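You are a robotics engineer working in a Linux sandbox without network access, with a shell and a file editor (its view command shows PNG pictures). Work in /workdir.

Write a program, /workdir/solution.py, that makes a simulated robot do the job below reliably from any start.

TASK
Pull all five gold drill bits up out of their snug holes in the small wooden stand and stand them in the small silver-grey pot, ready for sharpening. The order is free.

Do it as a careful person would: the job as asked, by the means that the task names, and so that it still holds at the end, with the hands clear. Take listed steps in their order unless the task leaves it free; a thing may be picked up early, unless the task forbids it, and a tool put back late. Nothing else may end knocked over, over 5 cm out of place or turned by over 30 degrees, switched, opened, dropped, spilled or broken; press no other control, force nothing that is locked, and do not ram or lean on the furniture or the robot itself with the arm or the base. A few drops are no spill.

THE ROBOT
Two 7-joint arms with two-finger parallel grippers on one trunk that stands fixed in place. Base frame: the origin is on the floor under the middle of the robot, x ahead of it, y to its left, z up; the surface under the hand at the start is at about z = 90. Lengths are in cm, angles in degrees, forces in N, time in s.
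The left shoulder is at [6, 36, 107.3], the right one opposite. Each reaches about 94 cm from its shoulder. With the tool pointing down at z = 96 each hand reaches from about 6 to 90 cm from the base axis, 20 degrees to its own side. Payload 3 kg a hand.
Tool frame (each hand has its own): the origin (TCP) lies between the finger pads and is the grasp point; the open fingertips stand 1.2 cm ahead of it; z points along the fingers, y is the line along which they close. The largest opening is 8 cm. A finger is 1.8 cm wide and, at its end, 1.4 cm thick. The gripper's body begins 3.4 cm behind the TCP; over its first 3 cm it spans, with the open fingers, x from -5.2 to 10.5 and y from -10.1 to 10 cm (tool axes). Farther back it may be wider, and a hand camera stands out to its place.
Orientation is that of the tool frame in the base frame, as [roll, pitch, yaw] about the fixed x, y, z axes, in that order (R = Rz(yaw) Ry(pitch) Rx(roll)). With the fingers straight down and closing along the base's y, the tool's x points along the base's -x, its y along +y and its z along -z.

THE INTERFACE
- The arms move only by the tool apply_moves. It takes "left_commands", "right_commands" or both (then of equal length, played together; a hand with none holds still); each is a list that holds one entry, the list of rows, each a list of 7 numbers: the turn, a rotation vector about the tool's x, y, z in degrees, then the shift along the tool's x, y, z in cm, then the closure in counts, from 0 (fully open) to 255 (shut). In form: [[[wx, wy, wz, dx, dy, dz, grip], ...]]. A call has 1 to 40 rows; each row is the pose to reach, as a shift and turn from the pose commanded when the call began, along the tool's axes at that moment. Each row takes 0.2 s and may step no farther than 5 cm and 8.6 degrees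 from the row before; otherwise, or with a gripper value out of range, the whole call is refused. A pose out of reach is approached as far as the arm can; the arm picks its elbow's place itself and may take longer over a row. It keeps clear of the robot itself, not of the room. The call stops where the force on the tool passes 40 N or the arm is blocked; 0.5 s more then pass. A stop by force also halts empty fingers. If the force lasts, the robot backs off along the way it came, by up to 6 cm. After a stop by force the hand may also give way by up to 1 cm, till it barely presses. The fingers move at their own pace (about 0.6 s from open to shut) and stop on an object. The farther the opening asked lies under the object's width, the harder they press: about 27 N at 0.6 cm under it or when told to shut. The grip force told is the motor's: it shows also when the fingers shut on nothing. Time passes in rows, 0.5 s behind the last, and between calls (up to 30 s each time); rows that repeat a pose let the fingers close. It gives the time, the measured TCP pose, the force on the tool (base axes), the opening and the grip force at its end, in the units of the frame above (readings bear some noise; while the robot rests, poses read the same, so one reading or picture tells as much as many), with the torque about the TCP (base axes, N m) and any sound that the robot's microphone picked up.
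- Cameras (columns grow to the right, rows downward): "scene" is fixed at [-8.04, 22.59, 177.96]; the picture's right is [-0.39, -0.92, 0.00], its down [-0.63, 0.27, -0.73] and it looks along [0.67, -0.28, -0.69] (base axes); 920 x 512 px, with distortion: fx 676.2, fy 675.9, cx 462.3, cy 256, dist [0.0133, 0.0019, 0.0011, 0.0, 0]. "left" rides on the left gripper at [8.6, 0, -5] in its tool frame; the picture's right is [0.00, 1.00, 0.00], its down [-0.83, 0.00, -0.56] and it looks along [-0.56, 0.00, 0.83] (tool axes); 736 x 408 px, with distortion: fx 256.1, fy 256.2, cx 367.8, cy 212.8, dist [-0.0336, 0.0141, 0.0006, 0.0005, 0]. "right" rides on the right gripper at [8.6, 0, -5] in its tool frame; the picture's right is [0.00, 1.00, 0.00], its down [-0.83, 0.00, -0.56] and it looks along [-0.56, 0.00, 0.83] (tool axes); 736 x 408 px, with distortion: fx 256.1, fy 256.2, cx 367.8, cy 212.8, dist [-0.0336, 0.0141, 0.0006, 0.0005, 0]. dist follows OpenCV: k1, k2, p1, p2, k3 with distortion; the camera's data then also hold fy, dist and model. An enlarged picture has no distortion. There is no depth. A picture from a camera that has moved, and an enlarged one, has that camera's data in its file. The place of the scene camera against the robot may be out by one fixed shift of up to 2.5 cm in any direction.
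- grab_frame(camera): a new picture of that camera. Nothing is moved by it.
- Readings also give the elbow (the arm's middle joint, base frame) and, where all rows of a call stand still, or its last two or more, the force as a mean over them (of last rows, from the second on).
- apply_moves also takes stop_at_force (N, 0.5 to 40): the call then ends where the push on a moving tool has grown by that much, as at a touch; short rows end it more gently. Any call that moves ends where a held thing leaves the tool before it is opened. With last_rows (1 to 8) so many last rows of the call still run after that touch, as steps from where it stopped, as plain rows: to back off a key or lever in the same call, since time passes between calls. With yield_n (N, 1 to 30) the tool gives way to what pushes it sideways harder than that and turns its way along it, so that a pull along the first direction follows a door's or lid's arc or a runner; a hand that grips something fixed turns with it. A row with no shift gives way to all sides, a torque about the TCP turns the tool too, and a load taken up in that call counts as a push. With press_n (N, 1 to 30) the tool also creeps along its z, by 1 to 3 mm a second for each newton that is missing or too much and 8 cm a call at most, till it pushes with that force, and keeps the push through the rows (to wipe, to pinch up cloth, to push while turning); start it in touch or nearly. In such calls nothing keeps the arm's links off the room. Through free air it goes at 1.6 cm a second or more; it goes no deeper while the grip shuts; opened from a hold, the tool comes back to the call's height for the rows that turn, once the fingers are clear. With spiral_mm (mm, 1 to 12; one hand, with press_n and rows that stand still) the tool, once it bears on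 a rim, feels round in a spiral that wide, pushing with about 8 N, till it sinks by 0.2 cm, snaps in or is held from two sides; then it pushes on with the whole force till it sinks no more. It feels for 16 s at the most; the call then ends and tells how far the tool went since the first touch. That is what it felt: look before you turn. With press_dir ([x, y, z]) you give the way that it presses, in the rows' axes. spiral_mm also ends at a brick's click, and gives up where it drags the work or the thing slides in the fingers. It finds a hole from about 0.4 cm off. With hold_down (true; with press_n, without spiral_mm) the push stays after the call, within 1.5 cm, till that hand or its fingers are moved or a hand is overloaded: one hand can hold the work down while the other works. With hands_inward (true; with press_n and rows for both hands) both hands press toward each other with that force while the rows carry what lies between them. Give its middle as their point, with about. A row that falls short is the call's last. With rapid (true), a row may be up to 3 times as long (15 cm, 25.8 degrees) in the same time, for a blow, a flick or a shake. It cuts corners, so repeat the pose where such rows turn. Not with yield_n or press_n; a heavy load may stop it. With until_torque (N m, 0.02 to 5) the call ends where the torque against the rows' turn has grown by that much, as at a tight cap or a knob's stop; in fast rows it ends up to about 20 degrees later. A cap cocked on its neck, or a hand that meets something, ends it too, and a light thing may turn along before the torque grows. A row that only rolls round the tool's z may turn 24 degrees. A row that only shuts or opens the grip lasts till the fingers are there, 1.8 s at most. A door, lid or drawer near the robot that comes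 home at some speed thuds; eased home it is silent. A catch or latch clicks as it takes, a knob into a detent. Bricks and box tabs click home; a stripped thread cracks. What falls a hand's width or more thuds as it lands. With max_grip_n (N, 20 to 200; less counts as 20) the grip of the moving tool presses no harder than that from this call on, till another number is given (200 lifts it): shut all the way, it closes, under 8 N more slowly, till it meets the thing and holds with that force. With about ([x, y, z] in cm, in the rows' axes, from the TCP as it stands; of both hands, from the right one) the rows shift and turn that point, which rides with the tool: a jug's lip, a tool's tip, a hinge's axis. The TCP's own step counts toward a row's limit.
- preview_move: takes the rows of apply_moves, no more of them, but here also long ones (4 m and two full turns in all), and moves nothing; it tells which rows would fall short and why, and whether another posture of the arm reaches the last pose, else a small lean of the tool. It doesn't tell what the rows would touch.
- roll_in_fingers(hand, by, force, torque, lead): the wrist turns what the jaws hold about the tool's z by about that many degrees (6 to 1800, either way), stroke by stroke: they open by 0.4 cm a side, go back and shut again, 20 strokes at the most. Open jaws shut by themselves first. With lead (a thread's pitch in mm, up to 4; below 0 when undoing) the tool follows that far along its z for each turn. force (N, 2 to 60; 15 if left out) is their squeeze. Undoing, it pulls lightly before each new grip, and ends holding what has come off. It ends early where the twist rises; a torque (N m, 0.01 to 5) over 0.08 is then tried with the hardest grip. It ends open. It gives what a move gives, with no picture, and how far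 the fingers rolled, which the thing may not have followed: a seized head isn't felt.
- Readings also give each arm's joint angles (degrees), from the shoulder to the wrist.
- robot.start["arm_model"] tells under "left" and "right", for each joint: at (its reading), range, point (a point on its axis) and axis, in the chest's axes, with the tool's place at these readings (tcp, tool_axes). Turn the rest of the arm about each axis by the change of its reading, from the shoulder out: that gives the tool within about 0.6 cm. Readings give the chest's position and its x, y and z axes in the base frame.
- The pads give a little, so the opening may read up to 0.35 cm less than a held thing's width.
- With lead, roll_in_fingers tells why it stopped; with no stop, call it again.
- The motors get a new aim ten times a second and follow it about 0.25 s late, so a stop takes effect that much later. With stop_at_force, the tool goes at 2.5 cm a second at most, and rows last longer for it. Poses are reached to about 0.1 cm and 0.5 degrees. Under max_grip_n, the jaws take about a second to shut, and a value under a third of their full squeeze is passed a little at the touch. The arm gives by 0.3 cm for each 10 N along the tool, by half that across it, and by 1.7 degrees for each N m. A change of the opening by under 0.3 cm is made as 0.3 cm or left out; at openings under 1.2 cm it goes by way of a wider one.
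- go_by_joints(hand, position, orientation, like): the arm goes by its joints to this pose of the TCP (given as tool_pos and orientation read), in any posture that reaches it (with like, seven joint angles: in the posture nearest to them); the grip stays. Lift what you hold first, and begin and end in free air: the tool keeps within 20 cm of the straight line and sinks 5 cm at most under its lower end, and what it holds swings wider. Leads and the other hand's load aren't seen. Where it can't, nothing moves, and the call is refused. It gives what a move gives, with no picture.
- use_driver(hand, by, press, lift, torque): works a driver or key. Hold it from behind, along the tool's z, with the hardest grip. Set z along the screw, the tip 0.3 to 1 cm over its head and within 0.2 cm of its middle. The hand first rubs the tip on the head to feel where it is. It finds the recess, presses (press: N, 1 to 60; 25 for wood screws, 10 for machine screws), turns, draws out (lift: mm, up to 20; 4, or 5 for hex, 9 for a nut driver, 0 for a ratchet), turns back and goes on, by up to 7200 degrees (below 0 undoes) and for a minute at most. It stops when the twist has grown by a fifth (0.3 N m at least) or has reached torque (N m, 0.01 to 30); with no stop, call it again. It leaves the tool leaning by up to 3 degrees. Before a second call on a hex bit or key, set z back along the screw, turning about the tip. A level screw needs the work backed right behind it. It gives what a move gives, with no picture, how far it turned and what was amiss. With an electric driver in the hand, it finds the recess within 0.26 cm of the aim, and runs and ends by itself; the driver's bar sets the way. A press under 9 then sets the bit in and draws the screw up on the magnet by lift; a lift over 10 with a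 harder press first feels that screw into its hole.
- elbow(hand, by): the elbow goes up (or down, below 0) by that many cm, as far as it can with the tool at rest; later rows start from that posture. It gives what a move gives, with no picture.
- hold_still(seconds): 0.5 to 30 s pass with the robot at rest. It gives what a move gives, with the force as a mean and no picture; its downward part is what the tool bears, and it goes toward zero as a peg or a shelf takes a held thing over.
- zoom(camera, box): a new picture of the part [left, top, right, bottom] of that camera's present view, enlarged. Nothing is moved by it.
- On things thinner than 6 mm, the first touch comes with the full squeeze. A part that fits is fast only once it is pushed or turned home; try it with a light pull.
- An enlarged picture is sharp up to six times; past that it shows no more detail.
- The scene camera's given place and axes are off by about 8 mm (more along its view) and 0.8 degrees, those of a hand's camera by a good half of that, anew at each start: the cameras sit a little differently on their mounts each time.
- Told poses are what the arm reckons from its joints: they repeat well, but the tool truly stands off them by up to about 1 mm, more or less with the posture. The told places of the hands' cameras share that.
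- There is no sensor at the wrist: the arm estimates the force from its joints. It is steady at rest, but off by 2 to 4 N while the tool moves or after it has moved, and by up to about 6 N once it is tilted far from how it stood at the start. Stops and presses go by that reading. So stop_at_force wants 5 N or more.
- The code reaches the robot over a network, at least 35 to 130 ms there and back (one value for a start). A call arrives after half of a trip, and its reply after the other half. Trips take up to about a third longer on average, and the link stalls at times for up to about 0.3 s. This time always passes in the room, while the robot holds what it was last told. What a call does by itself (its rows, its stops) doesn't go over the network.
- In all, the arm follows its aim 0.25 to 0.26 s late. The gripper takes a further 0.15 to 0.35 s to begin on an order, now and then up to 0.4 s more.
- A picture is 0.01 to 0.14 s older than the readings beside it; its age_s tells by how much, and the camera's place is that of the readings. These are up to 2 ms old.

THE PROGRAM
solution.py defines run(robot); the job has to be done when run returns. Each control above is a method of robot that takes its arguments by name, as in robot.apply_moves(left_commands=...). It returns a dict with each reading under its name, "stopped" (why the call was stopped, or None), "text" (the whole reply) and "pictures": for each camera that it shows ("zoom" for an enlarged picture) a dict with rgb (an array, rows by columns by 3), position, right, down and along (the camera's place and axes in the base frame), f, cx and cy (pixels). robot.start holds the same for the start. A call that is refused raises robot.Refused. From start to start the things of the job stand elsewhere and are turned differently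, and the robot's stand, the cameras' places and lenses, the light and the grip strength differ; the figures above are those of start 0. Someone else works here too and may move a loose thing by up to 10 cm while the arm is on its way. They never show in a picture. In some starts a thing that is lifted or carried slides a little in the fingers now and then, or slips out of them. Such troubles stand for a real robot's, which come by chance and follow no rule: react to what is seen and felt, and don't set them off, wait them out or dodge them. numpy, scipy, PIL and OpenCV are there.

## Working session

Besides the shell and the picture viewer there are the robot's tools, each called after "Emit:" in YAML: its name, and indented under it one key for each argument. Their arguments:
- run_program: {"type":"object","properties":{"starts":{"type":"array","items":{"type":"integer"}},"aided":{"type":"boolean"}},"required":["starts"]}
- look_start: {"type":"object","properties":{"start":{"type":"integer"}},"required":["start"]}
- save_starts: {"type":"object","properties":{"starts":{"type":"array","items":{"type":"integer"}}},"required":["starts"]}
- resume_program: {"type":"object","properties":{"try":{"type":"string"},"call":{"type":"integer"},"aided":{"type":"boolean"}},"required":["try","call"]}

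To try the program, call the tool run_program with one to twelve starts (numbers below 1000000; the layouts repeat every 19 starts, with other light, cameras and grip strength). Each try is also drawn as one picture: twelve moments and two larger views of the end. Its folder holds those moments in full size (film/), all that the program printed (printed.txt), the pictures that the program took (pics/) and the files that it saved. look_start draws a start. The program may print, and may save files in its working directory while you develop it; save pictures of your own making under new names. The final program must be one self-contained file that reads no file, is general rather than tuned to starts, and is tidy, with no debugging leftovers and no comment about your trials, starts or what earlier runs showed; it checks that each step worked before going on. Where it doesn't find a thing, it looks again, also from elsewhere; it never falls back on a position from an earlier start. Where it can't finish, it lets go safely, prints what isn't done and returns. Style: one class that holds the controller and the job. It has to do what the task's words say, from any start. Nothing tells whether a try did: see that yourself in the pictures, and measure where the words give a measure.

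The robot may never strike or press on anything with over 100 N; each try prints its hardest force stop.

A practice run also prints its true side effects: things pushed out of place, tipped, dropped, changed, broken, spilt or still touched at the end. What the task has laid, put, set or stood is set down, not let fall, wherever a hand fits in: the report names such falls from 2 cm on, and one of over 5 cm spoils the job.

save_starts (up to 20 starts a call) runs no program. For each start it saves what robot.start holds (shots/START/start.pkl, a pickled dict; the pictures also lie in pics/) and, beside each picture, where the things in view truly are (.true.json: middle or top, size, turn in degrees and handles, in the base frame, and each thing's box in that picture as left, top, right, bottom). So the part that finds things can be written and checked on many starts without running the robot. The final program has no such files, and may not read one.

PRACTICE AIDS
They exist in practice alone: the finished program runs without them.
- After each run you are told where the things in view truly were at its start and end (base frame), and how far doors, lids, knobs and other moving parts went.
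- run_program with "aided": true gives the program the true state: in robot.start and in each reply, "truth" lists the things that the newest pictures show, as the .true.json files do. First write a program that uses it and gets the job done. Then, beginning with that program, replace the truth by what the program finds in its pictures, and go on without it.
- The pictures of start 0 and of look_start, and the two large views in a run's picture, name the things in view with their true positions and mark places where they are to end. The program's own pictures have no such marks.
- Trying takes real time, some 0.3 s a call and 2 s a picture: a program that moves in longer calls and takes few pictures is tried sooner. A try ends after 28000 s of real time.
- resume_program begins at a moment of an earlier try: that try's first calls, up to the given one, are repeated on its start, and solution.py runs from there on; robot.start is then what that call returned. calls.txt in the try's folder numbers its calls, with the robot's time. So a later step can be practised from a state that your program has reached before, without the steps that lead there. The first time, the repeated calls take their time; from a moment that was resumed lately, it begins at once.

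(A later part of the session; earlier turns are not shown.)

```bash
cd /workdir; head -c 29000 parts/p4.py; wc parts/*.py
```

```text
    # ---------------------------------------------------------------- surveying

    def bits_in(self, *places):
        return [bit for bit in self.bits if bit["where"] in places]

    def leaning(self):
        return [bit for bit in self.bits_in("pot") if unit(bit["ends"][1] - bit["ends"][0])[2] < 0.99]

    @staticmethod
    def seat_of(post):
        """Foot and tip of a bit that stands in that post."""
        return np.array([0, POSTS[post], PLANK[5]]) + np.outer([0, bit_length(BORES[post])], UP)

    def sight_stand(self):
        """Find the stand roughly, turning the hands on the spot if the first pictures don't show it."""
        if self.spot_stand(self.first_views.values()):
            return
        for roll in (-1.2, 1.2, -2.4, 2.4):
            for self.hand in HANDS:
                home = self.tool()
                self.glide(home @ pose_of(turn(roll * UP), -4 * UP), stop_at_force=8)
                views = [self.snap(), self.snap("scene")]
                self.glide(home)
                if self.spot_stand(views):
                    return
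        raise Trouble("the stand is not to be seen")

    def measure_stand(self, views=()):
        """Fit the bench frame and the camera's mount to close views of the stand from several sides."""
        views = list(views)
        for _ in range(6):
            self.map_robot()
            views.append(self.look_at(STAND_MARKS, (17, 27), views))
            agreeing = self.fit_stand(views, (14, 9, 6, 4, 3))
            self.trace("stand", self.bench_place, self.mounts[self.hand], agreeing)
            if sum(count >= 30 for count in agreeing) >= 4:
                self.map_robot()
                return views
        raise Trouble("the stand could not be measured")

    def filled_posts(self):
        """The posts over which gold shows, seen twice from across the row."""
        views = [self.look_at(STAND_MARKS, (20, 30), side=np.array([-0.6, y, 0.78])) for y in (-0.2, 0.2)]
        scores = np.mean([self.post_scores(view) for view in views], 0)
        self.trace("posts", scores)
        return [post for post in range(len(POSTS)) if scores[post] > 0.5]

    def survey(self):
        """Tie the bench frame to the stand, pick the working arm, and find the bits and the pot."""
        self.sight_stand()
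        self.hand = min(HANDS, key=lambda hand: np.linalg.norm(self.shoulder(hand)[:2]))
        self.map_robot()
        self.set_opening(3.0)
        views = []
        while not (views and self.spot_stand(views[-1:])):
            if len(views) == 3:
                raise Trouble("the stand is not to be seen from near")
            views.append(self.look_at(STAND_MARKS, (26, 36), views, margin=5.0))
        views = self.measure_stand(views[-1:])
        scores = np.max([self.post_scores(view) for view in views], 0) + np.mean([self.post_scores(view) for view in views], 0)
        self.trace("posts", scores)
        self.bits = [dict(diameter=BORES[post], length=bit_length(BORES[post]), post=post, where="stand",
                          ends=self.seat_of(post), tries=0) for post in sorted(np.argsort(-scores)[:BIT_COUNT])[::-1]]
        self.park_other_arm()
        self.find_pot(views)

    def park_other_arm(self):
        """Draw the resting arm back, if it hangs near the stretch of bench that the working arm needs."""
        worker, shoulder = self.hand, self.shoulder(self.hand)

        def nearness(tools):
            return np.min([rod_distance(tools[..., :3, 3], shoulder + 15 * UP, np.array([x, y, 125]))
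                           for x, y in ((0, 0), (-30, 15), (-30, -12))], 0)

        def strokes(choices):
            reach, height = np.clip(choices[:, 1:2], 25, 50), np.clip(choices[:, 2:3], 15, 30)
            outward = turn(choices[:, :1] * UP) @ self.to_bench[:3, :3]
            tools = pose_of(turn(choices[:, 3:] * UP) @ np.diag([-1, 1, -1]),
                            self.shoulder(self.hand) + reach * outward[:, :, 0] + height * UP)
            return tools, tools, 0.15 * np.maximum(45 - nearness(tools), 0) + 9 * np.maximum(abs(choices[:, 0]) - 1.1, 0)

        self.trace("idle", nearness(self.tool(self.other_hand())))
        if nearness(self.tool(self.other_hand())) < 32:
            self.hand = self.other_hand()
            self.map_robot()
            choices = self.random.uniform([-1.1, 25, 15, -np.pi], [1.1, 50, 30, np.pi], (1500, 4))
            plan = self.choose(strokes, choices, np.array([0.1, 3, 3, 0.2]), self.tool_balls(), margin=6.0)
            self.trace("park", plan["cost"], plan["choice"], nearness(plan["top"]))
            if plan["cost"] < HOPELESS:
                with suppress(Trouble):
                    self.travel(plan["posture"], 6.0)
            self.hand = worker
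        self.map_robot()

    def search(self, views, guesses_in, confirm, origin):
        """Look closely at the best guesses, and while there are none over more of the bench, from the origin outward.

        guesses_in gives (score, points) pairs for a view; confirm looks at such points and tells if the thing is there.
        """
        guesses = [guess for view in views for guess in guesses_in(view)]
        unseen = np.mgrid[-50:17:4, -36:41:4, origin[2]:origin[2] + 0.5].reshape(3, -1).T
        unseen = unseen[np.min([self.distance(unseen * [1, 1, 0] + z * UP, self.room_map) for z in (97, 108, 125)], 0) > 1.5]
        tried = []
        for _ in range(16):
            guesses = [(score, points) for score, points in guesses
                       if all(np.linalg.norm(points.mean(0) - place) > 3 for place in tried)]
            try:
                if guesses:
                    points = max(guesses, key=lambda guess: guess[0])[1]
                    tried.append(points.mean(0))
                    if confirm(points):
                        return True
                elif len(unseen):
                    away = np.linalg.norm(unseen - unseen[np.linalg.norm(unseen - origin, axis=1).argmin()], axis=1)
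                    patch, unseen = unseen[away < 15], unseen[away > 5]
                    view = self.look_at(patch, (22, 36))
                    guesses = guesses_in(view)
                    near = np.linalg.norm(unseen - self.camera_pose(view)[:3, 3], axis=1) < 48
                    unseen = unseen[~(near & view["sees"](unseen))]
            except Slip:
                raise
            except Trouble as trouble:
                self.recover(trouble)
        return False

    def set_pot(self, middle):
        for bit in self.bits_in("pot"):
            bit["ends"] = bit["ends"] + np.r_[middle - self.pot, 0]
        self.pot = middle
        self.map_things()

    def find_pot(self, views):
        def guesses_in(view):
            return [(score, self.rim(middle)) for score, middle in self.pot_guesses(view) if score > 0.38]

        def confirm(rim):
            view = self.look_at(rim, (22, 32))
            middle = self.pot_in(view, rim.mean(0)[:2])
            if middle is None:
                return False
            other = self.look_at(self.rim(middle), (18, 26), [view])
            middle = self.fit_pot([view, other], middle)[0]
            matches = [self.rim_match(one, middle)[1] for one in (view, other)]
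            self.trace("confirm", middle, matches)
            if sum(matches) > 1.3:
                self.set_pot(middle)
            return sum(matches) > 1.3

        origin = np.r_[(-20, 0) if self.pot is None else self.pot, RIM_HEIGHT]
        if not self.search([*views, self.snap("scene")], guesses_in, confirm, origin):
            raise Trouble("the pot is not to be seen")

    def pot_stayed(self, view):
        """Check the pot's place against a view; if it is not there, find it anew."""
        middle = self.pot_in(view, self.pot)
        if middle is not None and np.linalg.norm(middle - self.pot) < 0.8:
            return True
        self.find_pot([view])
        return False

    def inspect_pot(self):
        """See from several sides where the pot is and how the bits stand in it. Returns the bits that do not show."""
        views, missing = [], self.bits_in("pot")
        for _ in range(4):
            if not missing:
                break
            marks = self.rim(self.pot) + np.outer(np.arange(12) % 2, 3 * UP)
            views.append(self.look_at(marks, (15, 23), views))
            if not self.pot_stayed(views[-1]):
                views = []
            elif len(views) > 1:
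                self.set_pot(self.fit_pot(views, self.pot)[0])
                missing = self.fit_potted(views)
                self.map_things()
        return missing

    def find_bit(self, bit):
        """See where a bit has got to: back into its hole, onto the bench, or into the pot."""
        def confirm(streak):
            views = [self.look_at(streak, (17, 25))]
            guesses = [guess for _, guess in self.streak_guesses(views[0], bit) if cdist(guess, streak).min() < 9]
            if not guesses:
                return False
            for _ in range(2):
                views.append(self.look_at(guesses[0], (15, 23), views))
            ends, gold = self.fit_loose(views, bit, guesses[0])
            if gold > 0.6:
                bit.update(where="bench", ends=ends)
            return gold > 0.6

        place = bit["last_seen"]
        bit["ends"] = None
        self.map_things()
        if np.linalg.norm((place - self.seat_of(bit["post"])[0])[:2]) < 2 and bit["post"] in self.filled_posts():
            bit.update(where="stand", ends=self.seat_of(bit["post"]))
        elif not (np.linalg.norm(place[:2] - self.pot) < 7 and self.is_in_pot(bit)):
            if not self.search([], lambda view: self.streak_guesses(view, bit), confirm, np.r_[place[:2], BENCH_TOP + 1]):
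                bit["tries"] += 3
                raise Trouble("a dropped bit is not to be seen")
        self.map_things()

    def is_in_pot(self, bit):
        bit.update(where="pot", ends=np.r_[self.pot, POT_FLOOR] + np.outer([0, bit["length"]], UP))
        if self.inspect_pot():
            bit.update(where="lost", ends=None)
        return bit["where"] == "pot"

    # ---------------------------------------------------------------- planning for a bit

    @staticmethod
    def tools_for(in_hand, feet, axes, rolls):
        """Tool poses that put a bit, with foot and tip at in_hand in the tool frame, on those feet and along those axes."""
        sides = np.stack([np.cos(rolls), np.sin(rolls), 0 * rolls], 1)
        return rod_frame(feet, axes, sides) @ np.linalg.inv(rod_frame(in_hand[0], unit(in_hand[1] - in_hand[0]), [0, 1, 0]))

    @staticmethod
    def holds_for(bit):
        """Ways to hold the bit near its tip, plainest first: (cost, foot and tip in the tool frame)."""
        def hold(slant, depth):
            return np.outer([depth - bit["length"], depth], [np.sin(slant), 0, -np.cos(slant)])

        if bit["where"] == "stand":
            return [(0.8 * abs(slant) + 1.0 * bool(slant), hold(slant, min(0.9, bit["length"] - 9.7)))
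                    for slant in np.radians([0, 25, -25, 45, -45, 65, 85])]
        tilt = np.arccos(unit(bit["ends"][1] - bit["ends"][0])[2])
        return [(cost, hold(sign * (tilt - less), depth) + [0, 0, (1.2 - bit["diameter"] / 2 - 1.1 * less) * np.sin(tilt)])
                for cost, less, depth in ((0, 0, 1.3), (1, 0, 2.6), (3, 0.25, 1.5), (3, -0.25, 1.5), (3, 0, 4.2)) for sign in (1, -1)]

    def plan_grasp(self, bit, in_hand, near=None):
        """The hand's way straight down to the bit; a bit on the bench is planned for with the last stretch left out."""
        foot, tip = bit["ends"] + LAST_STRETCH * UP * (bit["where"] == "bench")

        def strokes(choices):
            ends = self.tools_for(in_hand, foot, unit(tip - foot), choices[:, 0])
            return shifted(ends, 7.5 * UP), ends, 0.3 * abs(ends[:, 1, 1]) + 50 * (ends[:, 2, 2] > 0.1)

        self.map_things(without=[bit])
        plan = self.choose(strokes, self.random.uniform(-np.pi, np.pi, (300, 1)), np.array([0.2]),
                           self.hand_balls(bit["diameter"] + 1.3), near)
        self.map_things()
        return plan

    def plan_standing(self, bit, in_hand, near=None, blocked=()):
        """How to stand a bit, held as given, in the pot: upright by the wall and right down, if the room allows.

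        The free parameters are the foot's place, the lean, the hand's roll and how far short of the floor it stops.
        """
        radius, length, others = bit["diameter"] / 2, bit["length"], self.bits_in("pot")
        entry = max([RIM_HEIGHT] + [other["ends"][:, 2].max() for other in others]) + 2.5
        balls = self.hand_balls(bit["diameter"] + 0.7)

        def within(offsets, limit):
            return offsets * np.minimum(1, limit / np.linalg.norm(offsets, axis=1, keepdims=True).clip(1e-6))

        def strokes(choices):
            foot = within(choices[:, :2], FLOOR_RADIUS - radius - 0.25)
            lean = choices[:, 2:4] * (np.linalg.norm(choices[:, 2:4], axis=1, keepdims=True) > 0.7)
            mouth = within(foot + lean, MOUTH_RADIUS - radius - 0.35)
            axes = unit(np.c_[mouth - foot, np.full(len(foot), RIM_HEIGHT - POT_FLOOR)])
            feet, short = np.c_[self.pot + foot, np.full(len(foot), POT_FLOOR)], np.clip(choices[:, 5], 0, MOST_SHORT - 0.4)
            seated = self.tools_for(in_hand, feet, axes, choices[:, 4])
            tops, ends = shifted(seated, axes * (entry - POT_FLOOR) / axes[:, 2:]), shifted(seated, axes * short[:, None])
            line = feet[:, None] + (short[:, None] + np.linspace(0, length + 2, 40))[..., None] * axes[:, None]
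            cost = 1.2 * lean.any(1) + 0.1 * np.linalg.norm(lean, axis=1) + 0.4 * (short > 0) + 0.8 * short + 4 * (short > 1.6)
            cost += 0.6 * (FLOOR_RADIUS - radius - 0.25 - np.linalg.norm(foot, axis=1))
            offsets = apply(ends, balls[:, :3]) - np.r_[self.pot, RIM_HEIGHT]
            gap = self.overshoot(np.stack([np.linalg.norm(offsets[..., :2], axis=-1) - RIM_RADIUS, offsets[..., 2]], -1))
            cost += 15 * np.maximum(0.3 - (gap - balls[:, 3]).min(1), 0)
            for other in others:
                gap = rod_distance(line, *other["ends"]).min(1) - radius - other["diameter"] / 2
                cost += 6 * np.maximum(0.45 - gap, 0)
                top = apply(np.linalg.inv(ends), np.linspace(other["ends"].mean(0), other["ends"][1], 12))
                gap = self.overshoot(abs(top + 1.2 * UP) - [0.95, radius + 1.9, 2.4]).min(1) - other["diameter"] / 2
                cost += 2 * np.clip(0.45 - gap, 0, 1)
                apart = np.arctan2(*foot.T) - np.arctan2(*(other["ends"][0, :2] - self.pot))
                cost += 0.5 * (1 - np.cos(BIT_COUNT * apart)) / len(others) * (len(others) < BIT_COUNT - 1)
            reach = feet[:, None] + np.linspace(8, length + entry - POT_FLOOR, 14)[:, None] * axes[:, None]
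            cost += self.crowding(self.distance(reach, self.room_map).min(1) - radius, 1.5)
            for place in blocked:
                cost += 2 * np.maximum(1.2 - np.linalg.norm(line - place, axis=-1).min(1), 0)
            return tops, ends, cost

        choices = self.random.uniform([-2, -2, -4, -4, -np.pi, -4], [2, 2, 4, 4, np.pi, 4], (2400, 6))
        choices[::2, 2:4] = 0
        choices[:1600, 5] = -0.5
        return self.choose(strokes, choices, np.array([0.3, 0.3, 0.4, 0.4, 0.15, 0.4]), balls, near)

    def plan_transfer(self, bit):
        """A way to hold the bit that suits both its place and the pot, with the stroke that takes it."""
        best = None
        for cost, in_hand in self.holds_for(bit):
            if best and best[0] < 3.0 + cost:
                break
            grasp = self.plan_grasp(bit, in_hand)
            if best and best[0] < 1.0 + cost + grasp["cost"]:
                continue
            standing = self.plan_standing(bit, in_hand, grasp["posture"])
            if standing["cost"] < HOPELESS:
                grasp = self.plan_grasp(bit, in_hand, standing["posture"])
            self.trace("plan", in_hand[0], grasp["cost"], standing["cost"], standing["choice"])
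            cost += grasp["cost"] + min(standing["cost"], HOPELESS - 5 if bit["where"] == "bench" else np.inf)
            if not best or cost < best[0]:
                best = cost, in_hand, grasp
        if best[0] > HOPELESS + 5:
            raise Trouble("the hand finds no room to take a bit to the pot")
        return best[1:]

    # ---------------------------------------------------------------- the steps of the job

    def take(self, bit):
        """Grip the bit near its tip and lift it straight up."""
        in_hand, plan = self.plan_transfer(bit)
        lying = bit["where"] == "bench"
        end = shifted(plan["end"], -(LAST_STRETCH + 0.2) * UP * lying)
        self.set_opening(bit["diameter"] + 1.3)
        self.travel(plan["posture"])
        self.glide(plan["end"], stop_at_force=10)
        if lying:
            self.glide(end, 0.2, stop_at_force=6)
        arrived = np.linalg.norm((self.tool() - end)[:3, 3]) < 0.8
        if arrived:
            self.set_opening(0)
        self.trace("grip", arrived, self.opening(), self.reading[self.hand + "_force"], self.tool()[:3, 3])
        if not (arrived and self.holds(bit)):
            self.set_opening(bit["diameter"] + 1.3)
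            self.glide(plan["top"])
            if not lying:
                self.measure_stand()
            bit.update(where="lost", last_seen=bit["ends"].mean(0))
            raise Trouble("the fingers did not get the bit")
        if lying:
            in_hand = apply(np.linalg.inv(self.tool()), bit["ends"]) * [1, 0, 1]
        bit.update(where="hand", in_hand=in_hand, ends=None, gripped_at=self.opening())
        self.held = bit
        self.map_things()
        if self.glide(plan["top"], 0.8):
            self.let_go(plan["top"])
            raise Trouble("the bit did not come up")

    def height_in_pot(self, bit):
        return apply(self.tool(), bit["in_hand"])[0, 2] - POT_FLOOR

    def lower(self, bit, top, end, wary):
        """Lower the bit into the pot till it touches; if wary, stage by stage, backing off when the pot gives way."""
        up = unit((top - end)[:3, 3])
        safe = top
        for height in (3.8, 2.5, 1.2, 0) if wary else (0,):
            goal = shifted(end, height * up)
            touched = self.glide(goal, 0.5, stop_at_force=7)
            view = self.snap()
            if wary and self.shows_rim(view, self.pot):
                middle = self.pot_in(view, self.pot)
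                if middle is None or np.linalg.norm(middle - self.pot) > 0.9:
                    self.trace("pushed", self.height_in_pot(bit))
                    self.glide(safe, 0.7)
                    return
            self.trace("down", bool(touched), self.height_in_pot(bit), self.reading[self.hand + "_force"])
            if touched:
                return
            safe = goal

    def let_go(self, top):
        """Open the fingers a little and draw them off along the bit."""
        bit, ends = self.held, apply(self.tool(), self.held["in_hand"])
        bit.update(where="lost", last_seen=ends.mean(0))
        if np.linalg.norm(ends[0, :2] - self.pot) < MOUTH_RADIUS and ends[0, 2] < RIM_HEIGHT:
            bit.update(where="pot", ends=ends - (ends[0, 2] - POT_FLOOR) * UP)
        self.set_opening(bit["diameter"] + 0.7)
        self.glide(top, 0.8)
        self.map_things()

    def stand_in_pot(self, bit):
        """Carry the held bit over the pot, lower it in and let go, trying other spots while it catches on something."""
        blocked = []
        for _ in range(8):
            plan = self.plan_standing(bit, bit["in_hand"], blocked=blocked)
            self.trace("standing", plan["cost"], plan["choice"])
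            if plan["cost"] > HOPELESS:
                break
            camera = dict(camera=self.hand, pose=np.linalg.inv(self.to_bench) @ plan["top"] @ self.arms[self.hand]["camera"],
                          sees=lambda points: self.in_sight(plan["top"][None], points, self.tool_balls())[0])
            if self.shows_rim(camera, self.pot):
                self.travel(plan["posture"])
                view = self.snap()
            else:
                view = self.look_at(self.rim(self.pot), (16, 28))
            before = self.pot
            if not self.pot_stayed(view) and np.linalg.norm(self.pot - before) > 0.5:
                self.inspect_pot()
                continue
            self.travel(plan["posture"])
            self.glide(plan["top"])
            self.lower(bit, plan["top"], plan["end"], wary=bool(blocked or self.leaning()))
            planned = apply(plan["end"], bit["in_hand"])[0, 2] - POT_FLOOR
            if self.height_in_pot(bit) < min(max(planned + 0.6, 1.7 + len(blocked)), MOST_SHORT):
                return self.let_go(plan["top"])
            blocked.append(apply(self.tool(), bit["in_hand"])[0])
            self.glide(plan["top"], 0.7)
            self.inspect_pot()
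        self.put_back(bit)
        raise Trouble("a bit could not be stood in the pot")

    def put_back(self, bit):
        """Return the held bit to its hole, feeling for the bore."""
        plan = self.plan_grasp(dict(bit, ends=self.seat_of(bit["post"]) + 4.2 * UP), bit["in_hand"])
        if plan["cost"] > HOPELESS:
            raise Trouble("the hand finds no room to put a bit back")
        self.travel(plan["posture"])
        self.glide(plan["end"], stop_at_force=7)
        self.play(np.zeros((3, 6)), press_n=6, spiral_mm=5, press_dir=(-self.tool()[2, :3]).tolist())
        self.trace("back", self.tool()[:3, 3] - plan["end"][:3, 3])
        if self.tool()[2, 3] < plan["end"][2, 3] - 0.4:
            self.glide(shifted(self.tool(), (PLANK[5] - POT_FLOOR - self.height_in_pot(bit)) * UP), 0.5, stop_at_force=7)
        self.let_go(shifted(self.tool(), 7 * UP))

    def recover(self, trouble):
        """Get the hand clear after a step that went wrong."""
        print("Trouble:", trouble)
        balls, here = self.tool_balls(), self.tool()
        goals = shifted(here, 3 * unit(np.vstack([UP, -here[:3, 2], circle(8) + UP])))
        with suppress(Trouble):
            self.glide(goals[self.ball_room(goals, balls).argmax()], 0.8)

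    def give_up(self):
        """Get rid of a held bit: back into its hole, else straight down onto what is under it."""
        for _ in range(2):
            with suppress(Trouble):
                if self.held:
                    self.put_back(self.held)
        with suppress(Trouble):
            if self.held:
                here = self.tool()
                self.glide(shifted(here, (BENCH_TOP - POT_FLOOR - self.height_in_pot(self.held)) * UP), 1.0, stop_at_force=7)
                self.let_go(here)

    def advance(self, bit):
        """Take a bit from wherever it is into the pot, and check that it shows there."""
        if bit["where"] == "lost":
            self.find_bit(bit)
        if bit["where"] in ("stand", "bench"):
            self.take(bit)
        if bit["where"] == "hand":
            self.stand_in_pot(bit)
            if self.inspect_pot():
                bit.update(where="lost", last_seen=np.r_[self.pot, RIM_HEIGHT])

    def run(self):
        try:
            self.survey()
            while to_do := [bit for bit in self.bits_in("hand") + self.bits_in("lost", "bench") + self.bits_in("stand")
                            if bit["tries"] < MOST_TRIES]:
                to_do[0]["tries"] += 1
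                try:
                    self.advance(to_do[0])
                except Trouble as trouble:
                    self.recover(trouble)
                if to_do[0]["tries"] >= MOST_TRIES:
                    self.give_up()
        except Trouble as trouble:
            print("Not done:", trouble)
        print([bit["where"] for bit in self.bits])


def run(robot):
    BitMover(robot).run()
  149   890  6005 parts/p0.py
  183  1236 10184 parts/p1.py
  408  3057 25090 parts/p2.py
  213  1348 11815 parts/p3.py
  465  2444 23905 parts/p4.py
 1418  8975 76999 total
```

Emit:
run_program:
  starts: [14,15,13,8,3]
  aided: true

```text
start 14: the program ran to its end; ended at 327 s after 144 calls; force stops 0; side effects: none; picture: runs/017_start14/film.png
truly, at the start (base frame, cm): drill bit middle [75.0, -22.0, 97.5], turned -90.0 degrees; brush pot middle [50.8, 1.6, 94.3], turned -51.0 degrees; drill bit middle [75.0, -19.0, 97.1], turned -90.0 degrees; drill bit middle [75.0, -16.0, 96.7], turned -90.0 degrees; drill bit middle [75.0, -13.0, 96.3], turned -90.0 degrees; drill bit middle [75.0, -10.0, 95.9], turned -90.0 degrees; chuck guard middle [42.4, -44.9, 127.3], turned to 0.0 degrees (shut 0.0, open 100.0); drill press chuck middle [45.0, -45.0, 125.9], turned to 0.0 degrees (shut 0.0, open 360.0); sisal buffing wheel middle [45.0, -6.0, 106.0], turned to 0.0 degrees (shut 0.0, open 360.0); cotton buffing wheel middle [45.0, 36.0, 106.0], turned to 0.0 degrees (shut 0.0, open 360.0); plain steel plate middle [30.0, -17.0, 90.5], turned -93.0 degrees; buffing machine switch middle [36.4, 15.0, 95.2], turned to -0.0 degrees (shut 0.0, open 50.0); door knob middle [28.0, -5.0, 92.4], turned -90.0 degrees; compound box middle [70.0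, 17.0, 92.0], turned -82.0 degrees
truly, at the end (base frame, cm): drill bit middle [75.0, -22.0, 97.5], turned -91.0 degrees; brush pot middle [50.8, 1.6, 94.3], turned -51.0 degrees; drill bit middle [75.0, -19.1, 97.1], turned -69.0 degrees; drill bit middle [74.9, -16.1, 96.7], turned -89.0 degrees; drill bit middle [51.7, 0.7, 95.7], turned 120.0 degrees; drill bit middle [50.4, 0.6, 95.2], turned -10.0 degrees; cotton buffing wheel middle [45.0, 36.0, 106.0], turned to 0.0 degrees (shut 0.0, open 360.0); wire wheel middle [45.0, 58.0, 106.0], turned to 0.0 degrees (shut 0.0, open 360.0); sisal buffing wheel middle [45.0, -6.0, 106.0], turned to 0.0 degrees (shut 0.0, open 360.0); drill press chuck middle [45.0, -45.0, 125.9], turned to 0.0 degrees (shut 0.0, open 360.0); shop rag middle [73.0, 45.0, 90.3], its own corners [[65.4, 50.4, 90.1], [65.4, 49.8, 90.3], [65.8, 49.9, 90.4], [66.1, 50.3, 90.6]], 27% lying open; chuck guard middle [42.4, -44.9, 127.3], turned to 0.0 degrees (shut 0.0, open 100.0); compound box middle [70.0, 17.0, 92.0], turned -82.0 degrees
truly, parts that move: chuck guard turns from 0 (shut) to 100 (open) degrees: 0 at the start, 0 to 0 on the way, 0 at the end; drill press chuck turns from 0 (shut) to 360 (open) degrees: 0 at the start, 0 to 0 on the way, 0 at the end; sisal buffing wheel turns from 0 (shut) to 360 (open) degrees: 0 at the start, 0 to 0 on the way, 0 at the end; cotton buffing wheel turns from 0 (shut) to 360 (open) degrees: 0 at the start, 0 to 0 on the way, 0 at the end; buffing machine switch turns from 0 (shut) to 50 (open) degrees: -0 at the start, -0 to -0 on the way, -0 at the end; wire wheel turns from 0 (shut) to 360 (open) degrees: 0 at the start, 0 to 0 on the way, 0 at the end
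Trouble: go_by_joints was refused: it found no way there; nothing moved
Trouble: go_by_joints was refused: it found no way there; nothing moved
Trouble: go_by_joints was refused: it found no way there; nothing moved
Trouble: go_by_joints was refused: it found no way there; nothing moved
Trouble: go_by_joints was refused: it found no way there; nothing moved
Trouble: go_by_joints was refused: it found no way there; nothing moved
Trouble: go_by_joints was refused: it found no way there; nothing moved
Trouble: go_by_joints was refused: it found no way there; nothing moved
Trouble: go_by_joints was refused: it found no way there; nothing moved
Trouble: go_by_joints was refused: it found no way there; nothing moved
Trouble: go_by_joints was refused: it found no way there; nothing moved
Trouble: go_by_joints was refused: it found no way there; nothing moved
Trouble: go_by_joints was refused: it found no way there; nothing moved
Trouble: go_by_joints was refused: it found no way there; nothing moved
Trouble: go_by_joints was refused: it found no way there; nothing moved
Trouble: go_by_joints was refused: it found no way there; nothing moved
Trouble: go_by_joints was refused: it found no way there; nothing moved
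Trouble: go_by_joints was refused: it found no way there; nothing moved
Trouble: go_by_joints was refused: it found no way there; nothing moved
Trouble: go_by_joints was refused: it found no way there; nothing moved
Trouble: go_by_joints was refused: it found no way there; nothing moved
Trouble: go_by_joints was refused: it found no way there; nothing moved
Trouble: go_by_joints was refused: it found no way there; nothing moved
Trouble: go_by_joints was refused: it found no way there; nothing moved
Trouble: go_by_joints was refused: it found no way there; nothing moved
Trouble: go_by_joints was refused: it found no way there; nothing moved
Trouble: go_by_joints was refused: it found no way there; nothing moved
['pot', 'pot', 'lost', 'lost', 'lost']
t=327 cpu=92 calls=145

start 15: the program ran to its end; ended at 284 s after 146 calls; force stops 0; side effects: none; picture: runs/017_start15/film.png
truly, at the start (base frame, cm): drill bit middle [54.4, 79.9, 97.5], turned -45.0 degrees; brush pot middle [17.5, 69.4, 94.3], turned 105.0 degrees; drill bit middle [52.3, 82.0, 97.1], turned -45.0 degrees; drill bit middle [50.2, 84.1, 96.7], turned -45.0 degrees; drill bit middle [48.1, 86.3, 96.3], turned -45.0 degrees; drill bit middle [46.0, 88.4, 95.9], turned -45.0 degrees; chuck guard middle [47.6, 40.6, 127.3], turned to 0.0 degrees (shut 0.0, open 100.0); drill press chuck middle [49.5, 42.4, 125.9], turned to 0.0 degrees (shut 0.0, open 360.0); drill press quill middle [49.5, 42.4, 136.0], slid to -0.0 (shut -0.1, open 6.2); tapper slider middle [77.8, 9.9, 115.6], slid to 0.04 (shut 0.0, open 4.1); drilled steel plate middle [54.4, 14.8, 90.5], turned -48.0 degrees; sisal buffing wheel middle [21.9, 70.0, 106.0], turned to 0.0 degrees (shut 0.0,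 open 360.0); tapper crank middle [81.7, 7.4, 120.0], turned to 0.0 degrees (shut 0.0, open 360.0); plain steel plate middle [19.1, 51.6, 90.5], turned -48.0 degrees
truly, at the end (base frame, cm): drill bit middle [15.6, 68.8, 97.2], turned -50.0 degrees; brush pot middle [17.6, 69.4, 94.3], turned 105.0 degrees; drill bit middle [16.4, 70.2, 96.4], turned -41.0 degrees; drill bit middle [17.0, 70.8, 96.1], turned -18.0 degrees; drill bit middle [17.7, 70.1, 95.5], turned 24.0 degrees; drill bit middle [18.8, 70.2, 95.4], turned -72.0 degrees; sisal buffing wheel middle [21.9, 70.0, 106.0], turned to -0.0 degrees (shut 0.0, open 360.0); door knob middle [9.2, 58.7, 92.4], turned -45.0 degrees; chuck guard middle [47.6, 40.6, 127.3], turned to 0.0 degrees (shut 0.0, open 100.0); plain steel plate middle [19.1, 51.6, 90.5], turned -48.0 degrees; drill press chuck middle [49.5, 42.4, 125.9], turned to 0.0 degrees (shut 0.0, open 360.0); compound box middle [23.3, 103.9, 92.0], turned -37.0 degrees; tapper slider middle [77.8, 9.9, 115.6], slid to 0.04 (shut 0.0, open 4.1); drilled steel plate middle [54.4, 14.8, 90.5], turned -48.0 degrees; tapper crank middle [81.7, 7.4, 120.0], turned to 0.0 degrees (shut 0.0, open 360.0)
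truly, parts that move: chuck guard turns from 0 (shut) to 100 (open) degrees: 0 at the start, 0 to 0 on the way, 0 at the end; drill press chuck turns from 0 (shut) to 360 (open) degrees: 0 at the start, 0 to 0 on the way, 0 at the end; drill press quill slides from -1 (shut) to 62 (open) mm: -0 at the start, -0 to -0 on the way, -0 at the end; tapper slider slides from 0 (shut) to 41 (open) mm: 0.4 at the start, 0.4 to 0.4 on the way, 0.4 at the end; sisal buffing wheel turns from 0 (shut) to 360 (open) degrees: 0 at the start, 0 to 0 on the way, -0 at the end; tapper crank turns from 0 (shut) to 360 (open) degrees: 0 at the start, 0 to 0 on the way, 0 at the end; buffing machine switch turns from 0 (shut) to 50 (open) degrees: -0 at the start, -0 to -0 on the way, -0 at the end; cotton buffing wheel turns from 0 (shut) to 360 (open) degrees: 0 at the start, 0 to 0 on the way, 0 at the end
['pot', 'pot', 'pot', 'pot', 'pot']
t=284 cpu=72 calls=147

start 13: the program ran to its end; ended at 325 s after 147 calls; force stops 0; side effects: none; picture: runs/017_start13/film.png
truly, at the start (base frame, cm): drill bit middle [75.7, 58.7, 97.5], turned -45.0 degrees; brush pot middle [42.4, 43.8, 94.3], turned -82.0 degrees; drill bit middle [73.5, 60.8, 97.1], turned -45.0 degrees; drill bit middle [71.4, 62.9, 96.7], turned -45.0 degrees; drill bit middle [69.3, 65.1, 96.3], turned -45.0 degrees; drill bit middle [67.2, 67.2, 95.9], turned -45.0 degrees; sisal buffing wheel middle [43.1, 48.8, 106.0], turned to 0.0 degrees (shut 0.0, open 360.0); chuck guard middle [68.8, 19.4, 127.3], turned to 0.0 degrees (shut 0.0, open 100.0); drill press chuck middle [70.7, 21.2, 125.9], turned to 0.0 degrees (shut 0.0, open 360.0); door knob middle [30.4, 37.5, 92.4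], turned -45.0 degrees; plain steel plate middle [40.3, 30.4, 90.5], turned -48.0 degrees; drilled steel plate middle [75.7, -6.4, 90.5], turned -48.0 degrees
truly, at the end (base frame, cm): drill bit middle [41.6, 42.3, 96.9], turned 78.0 degrees; brush pot middle [42.4, 43.8, 94.3], turned -82.0 degrees; drill bit middle [42.3, 41.9, 96.7], turned 135.0 degrees; drill bit middle [43.9, 43.4, 96.2], turned 150.0 degrees; drill bit middle [42.7, 43.0, 95.5], turned 142.0 degrees; drill bit middle [43.6, 42.7, 95.6], turned 82.0 degrees; sisal buffing wheel middle [43.1, 48.8, 106.0], turned to 0.0 degrees (shut 0.0, open 360.0); chuck guard middle [68.8, 19.4, 127.3], turned to 0.0 degrees (shut 0.0, open 100.0); plain steel plate middle [40.3, 30.4, 90.5], turned -48.0 degrees; door knob middle [30.4, 37.5, 92.4], turned -45.0 degrees; drill press chuck middle [70.7, 21.2, 125.9], turned to 0.0 degrees (shut 0.0, open 360.0); drilled steel plate middle [75.7, -6.4, 90.5], turned -48.0 degrees
truly, parts that move: sisal buffing wheel turns from 0 (shut) to 360 (open) degrees: 0 at the start, 0 to 0 on the way, 0 at the end; chuck guard turns from 0 (shut) to 100 (open) degrees: 0 at the start, 0 to 0 on the way, 0 at the end; drill press chuck turns from 0 (shut) to 360 (open) degrees: 0 at the start, 0 to 0 on the way, 0 at the end; buffing machine switch turns from 0 (shut) to 50 (open) degrees: -0 at the start, -0 to -0 on the way, -0 at the end
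Trouble: go_by_joints was refused: it found no way there; nothing moved
['pot', 'pot', 'pot', 'pot', 'pot']
t=325 cpu=92 calls=148

start 8: the program ran to its end; ended at 239 s after 135 calls; force stops 0; side effects: none; picture: runs/017_start8/film.png
truly, at the start (base frame, cm): drill bit middle [75.0, 18.0, 97.5], turned -90.0 degrees; brush pot middle [47.3, 20.5, 94.3], turned -78.0 degrees; drill bit middle [75.0, 21.0, 97.1], turned -90.0 degrees; drill bit middle [75.0, 24.0, 96.7], turned -90.0 degrees; drill bit middle [75.0, 27.0, 96.3], turned -90.0 degrees; drill bit middle [75.0, 30.0, 95.9], turned -90.0 degrees; sisal buffing wheel middle [45.0, 34.0, 106.0], turned to 0.0 degrees (shut 0.0, open 360.0); spray can middle [83.0, -37.0, 100.0], turned -90.0 degrees; oil bottle middle [75.0, -27.0, 98.5], turned -90.0 degrees; door knob middle [28.0, 35.0, 92.4], turned -90.0 degrees; buffing machine switch middle [36.4, 55.0, 95.2], turned to -0.0 degrees (shut 0.0, open 50.0); drill press chuck middle [45.0, -5.0, 125.9], turned to 0.0 degrees (shut 0.0, open 360.0); plain steel plate middle [30.0, 23.0, 90.5], turned -93.0 degrees; chuck guard middle [42.4, -4.9, 127.3], turned to 0.0 degrees (shut 0.0, open 100.0); aluminum strip middle [67.8, -70.6, 90.1], turned -10.0 degrees
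truly, at the end (base frame, cm): drill bit middle [48.4, 21.0, 97.1], turned -143.0 degrees; brush pot middle [47.3, 20.5, 94.3], turned -78.0 degrees; drill bit middle [47.4, 19.0, 96.7], turned -65.0 degrees; drill bit middle [46.0, 21.4, 96.3], turned -133.0 degrees; drill bit middle [48.0, 21.8, 95.9], turned -115.0 degrees; drill bit middle [46.6, 19.7, 95.2], turned -115.0 degrees; sisal buffing wheel middle [45.0, 34.0, 106.0], turned to 0.0 degrees (shut 0.0, open 360.0); spray can middle [83.0, -37.0, 100.0], turned -90.0 degrees; oil bottle middle [75.0, -27.0, 98.5], turned -90.0 degrees; drill press chuck middle [45.0, -5.0, 125.9], turned to 0.0 degrees (shut 0.0, open 360.0); chuck guard middle [42.4, -4.9, 127.3], turned to 0.0 degrees (shut 0.0, open 100.0); plain steel plate middle [30.0, 23.0, 90.5], turned -93.0 degrees; door knob middle [28.0, 35.0, 92.4], turned -90.0 degrees; aluminum strip middle [67.8, -70.6, 90.1], turned -10.0 degrees
truly, parts that move: sisal buffing wheel turns from 0 (shut) to 360 (open) degrees: 0 at the start, 0 to 0 on the way, 0 at the end; buffing machine switch turns from 0 (shut) to 50 (open) degrees: -0 at the start, -0 to -0 on the way, -0 at the end; drill press chuck turns from 0 (shut) to 360 (open) degrees: 0 at the start, 0 to 0 on the way, 0 at the end; chuck guard turns from 0 (shut) to 100 (open) degrees: 0 at the start, 0 to 0 on the way, 0 at the end; tapper slider slides from 0 (shut) to 41 (open) mm: 0.4 at the start, 0.4 to 0.4 on the way, 0.4 at the end; tapper crank turns from 0 (shut) to 360 (open) degrees: 0 at the start, 0 to 0 on the way, 0 at the end
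['pot', 'pot', 'pot', 'pot', 'pot']
t=239 cpu=50 calls=136

start 3: the program ran to its end; ended at 246 s after 130 calls; force stops 0; side effects: none; picture: runs/017_start3/film.png
truly, at the start (base frame, cm): drill bit middle [80.0, 23.0, 97.5], turned -90.0 degrees; brush pot middle [31.8, 16.2, 94.3], turned 2.0 degrees; drill bit middle [80.0, 26.0, 97.1], turned -90.0 degrees; drill bit middle [80.0, 29.0, 96.7], turned -90.0 degrees; drill bit middle [80.0, 32.0, 96.3], turned -90.0 degrees; drill bit middle [80.0, 35.0, 95.9], turned -90.0 degrees; chuck guard middle [47.4, 0.1, 127.3], turned to 0.0 degrees (shut 0.0, open 100.0); drill press chuck middle [50.0, 0.0, 125.9], turned to 0.0 degrees (shut 0.0, open 360.0); sisal buffing wheel middle [50.0, 39.0, 106.0], turned to 0.0 degrees (shut 0.0, open 360.0); drill press quill middle [50.0, 0.0, 136.0], slid to -0.0 (shut -0.1, open 6.2); door knob middle [33.0, 40.0, 92.4], turned -90.0 degrees; plain steel plate middle [35.0, 28.0, 90.5], turned -93.0 degrees; drilled steel plate middle [34.0, -23.0, 90.5], turned -93.0 degrees; buffing machine switch middle [41.4, 60.0, 95.2], turned to -0.0 degrees (shut 0.0, open 50.0); tapper slider middle [47.0, -43.0, 115.6], slid to 0.04 (shut 0.0, open 4.1)
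truly, at the end (base frame, cm): drill bit middle [32.0, 17.8, 96.9], turned 150.0 degrees; brush pot middle [31.8, 16.2, 94.3], turned 2.0 degrees; drill bit middle [32.5, 15.1, 96.8], turned -24.0 degrees; drill bit middle [33.1, 15.7, 96.1], turned 116.0 degrees; drill bit middle [30.7, 14.8, 95.9], turned -169.0 degrees; drill bit middle [33.2, 15.1, 95.5], turned -175.0 degrees; chuck guard middle [47.4, 0.1, 127.3], turned to 0.0 degrees (shut 0.0, open 100.0); drill press chuck middle [50.0, 0.0, 125.9], turned to 0.0 degrees (shut 0.0, open 360.0); drill press quill middle [50.0, 0.0, 136.0], slid to -0.0 (shut -0.1, open 6.2); plain steel plate middle [35.0, 28.0, 90.5], turned -93.0 degrees; tapper slider middle [47.0, -43.0, 115.6], slid to 0.04 (shut 0.0, open 4.1); tapper crank middle [48.0, -47.5, 120.0], turned to 0.0 degrees (shut 0.0, open 360.0); sisal buffing wheel middle [50.0, 39.0, 106.0], turned to 0.0 degrees (shut 0.0, open 360.0); door knob middle [33.0, 40.0, 92.4], turned -90.0 degrees; drilled steel plate middle [34.0, -23.0, 90.5], turned -93.0 degrees
truly, parts that move: chuck guard turns from 0 (shut) to 100 (open) degrees: 0 at the start, 0 to 0 on the way, 0 at the end; drill press chuck turns from 0 (shut) to 360 (open) degrees: 0 at the start, 0 to 0 on the way, 0 at the end; sisal buffing wheel turns from 0 (shut) to 360 (open) degrees: 0 at the start, 0 to 0 on the way, 0 at the end; drill press quill slides from -1 (shut) to 62 (open) mm: -0 at the start, -0 to -0 on the way, -0 at the end; buffing machine switch turns from 0 (shut) to 50 (open) degrees: -0 at the start, -0 to -0 on the way, -0 at the end; tapper slider slides from 0 (shut) to 41 (open) mm: 0.4 at the start, 0.4 to 0.4 on the way, 0.4 at the end; tapper crank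 turns from 0 (shut) to 360 (open) degrees: 0 at the start, 0 to 0 on the way, 0 at the end
['pot', 'pot', 'pot', 'pot', 'pot']
t=246 cpu=37 calls=131
```

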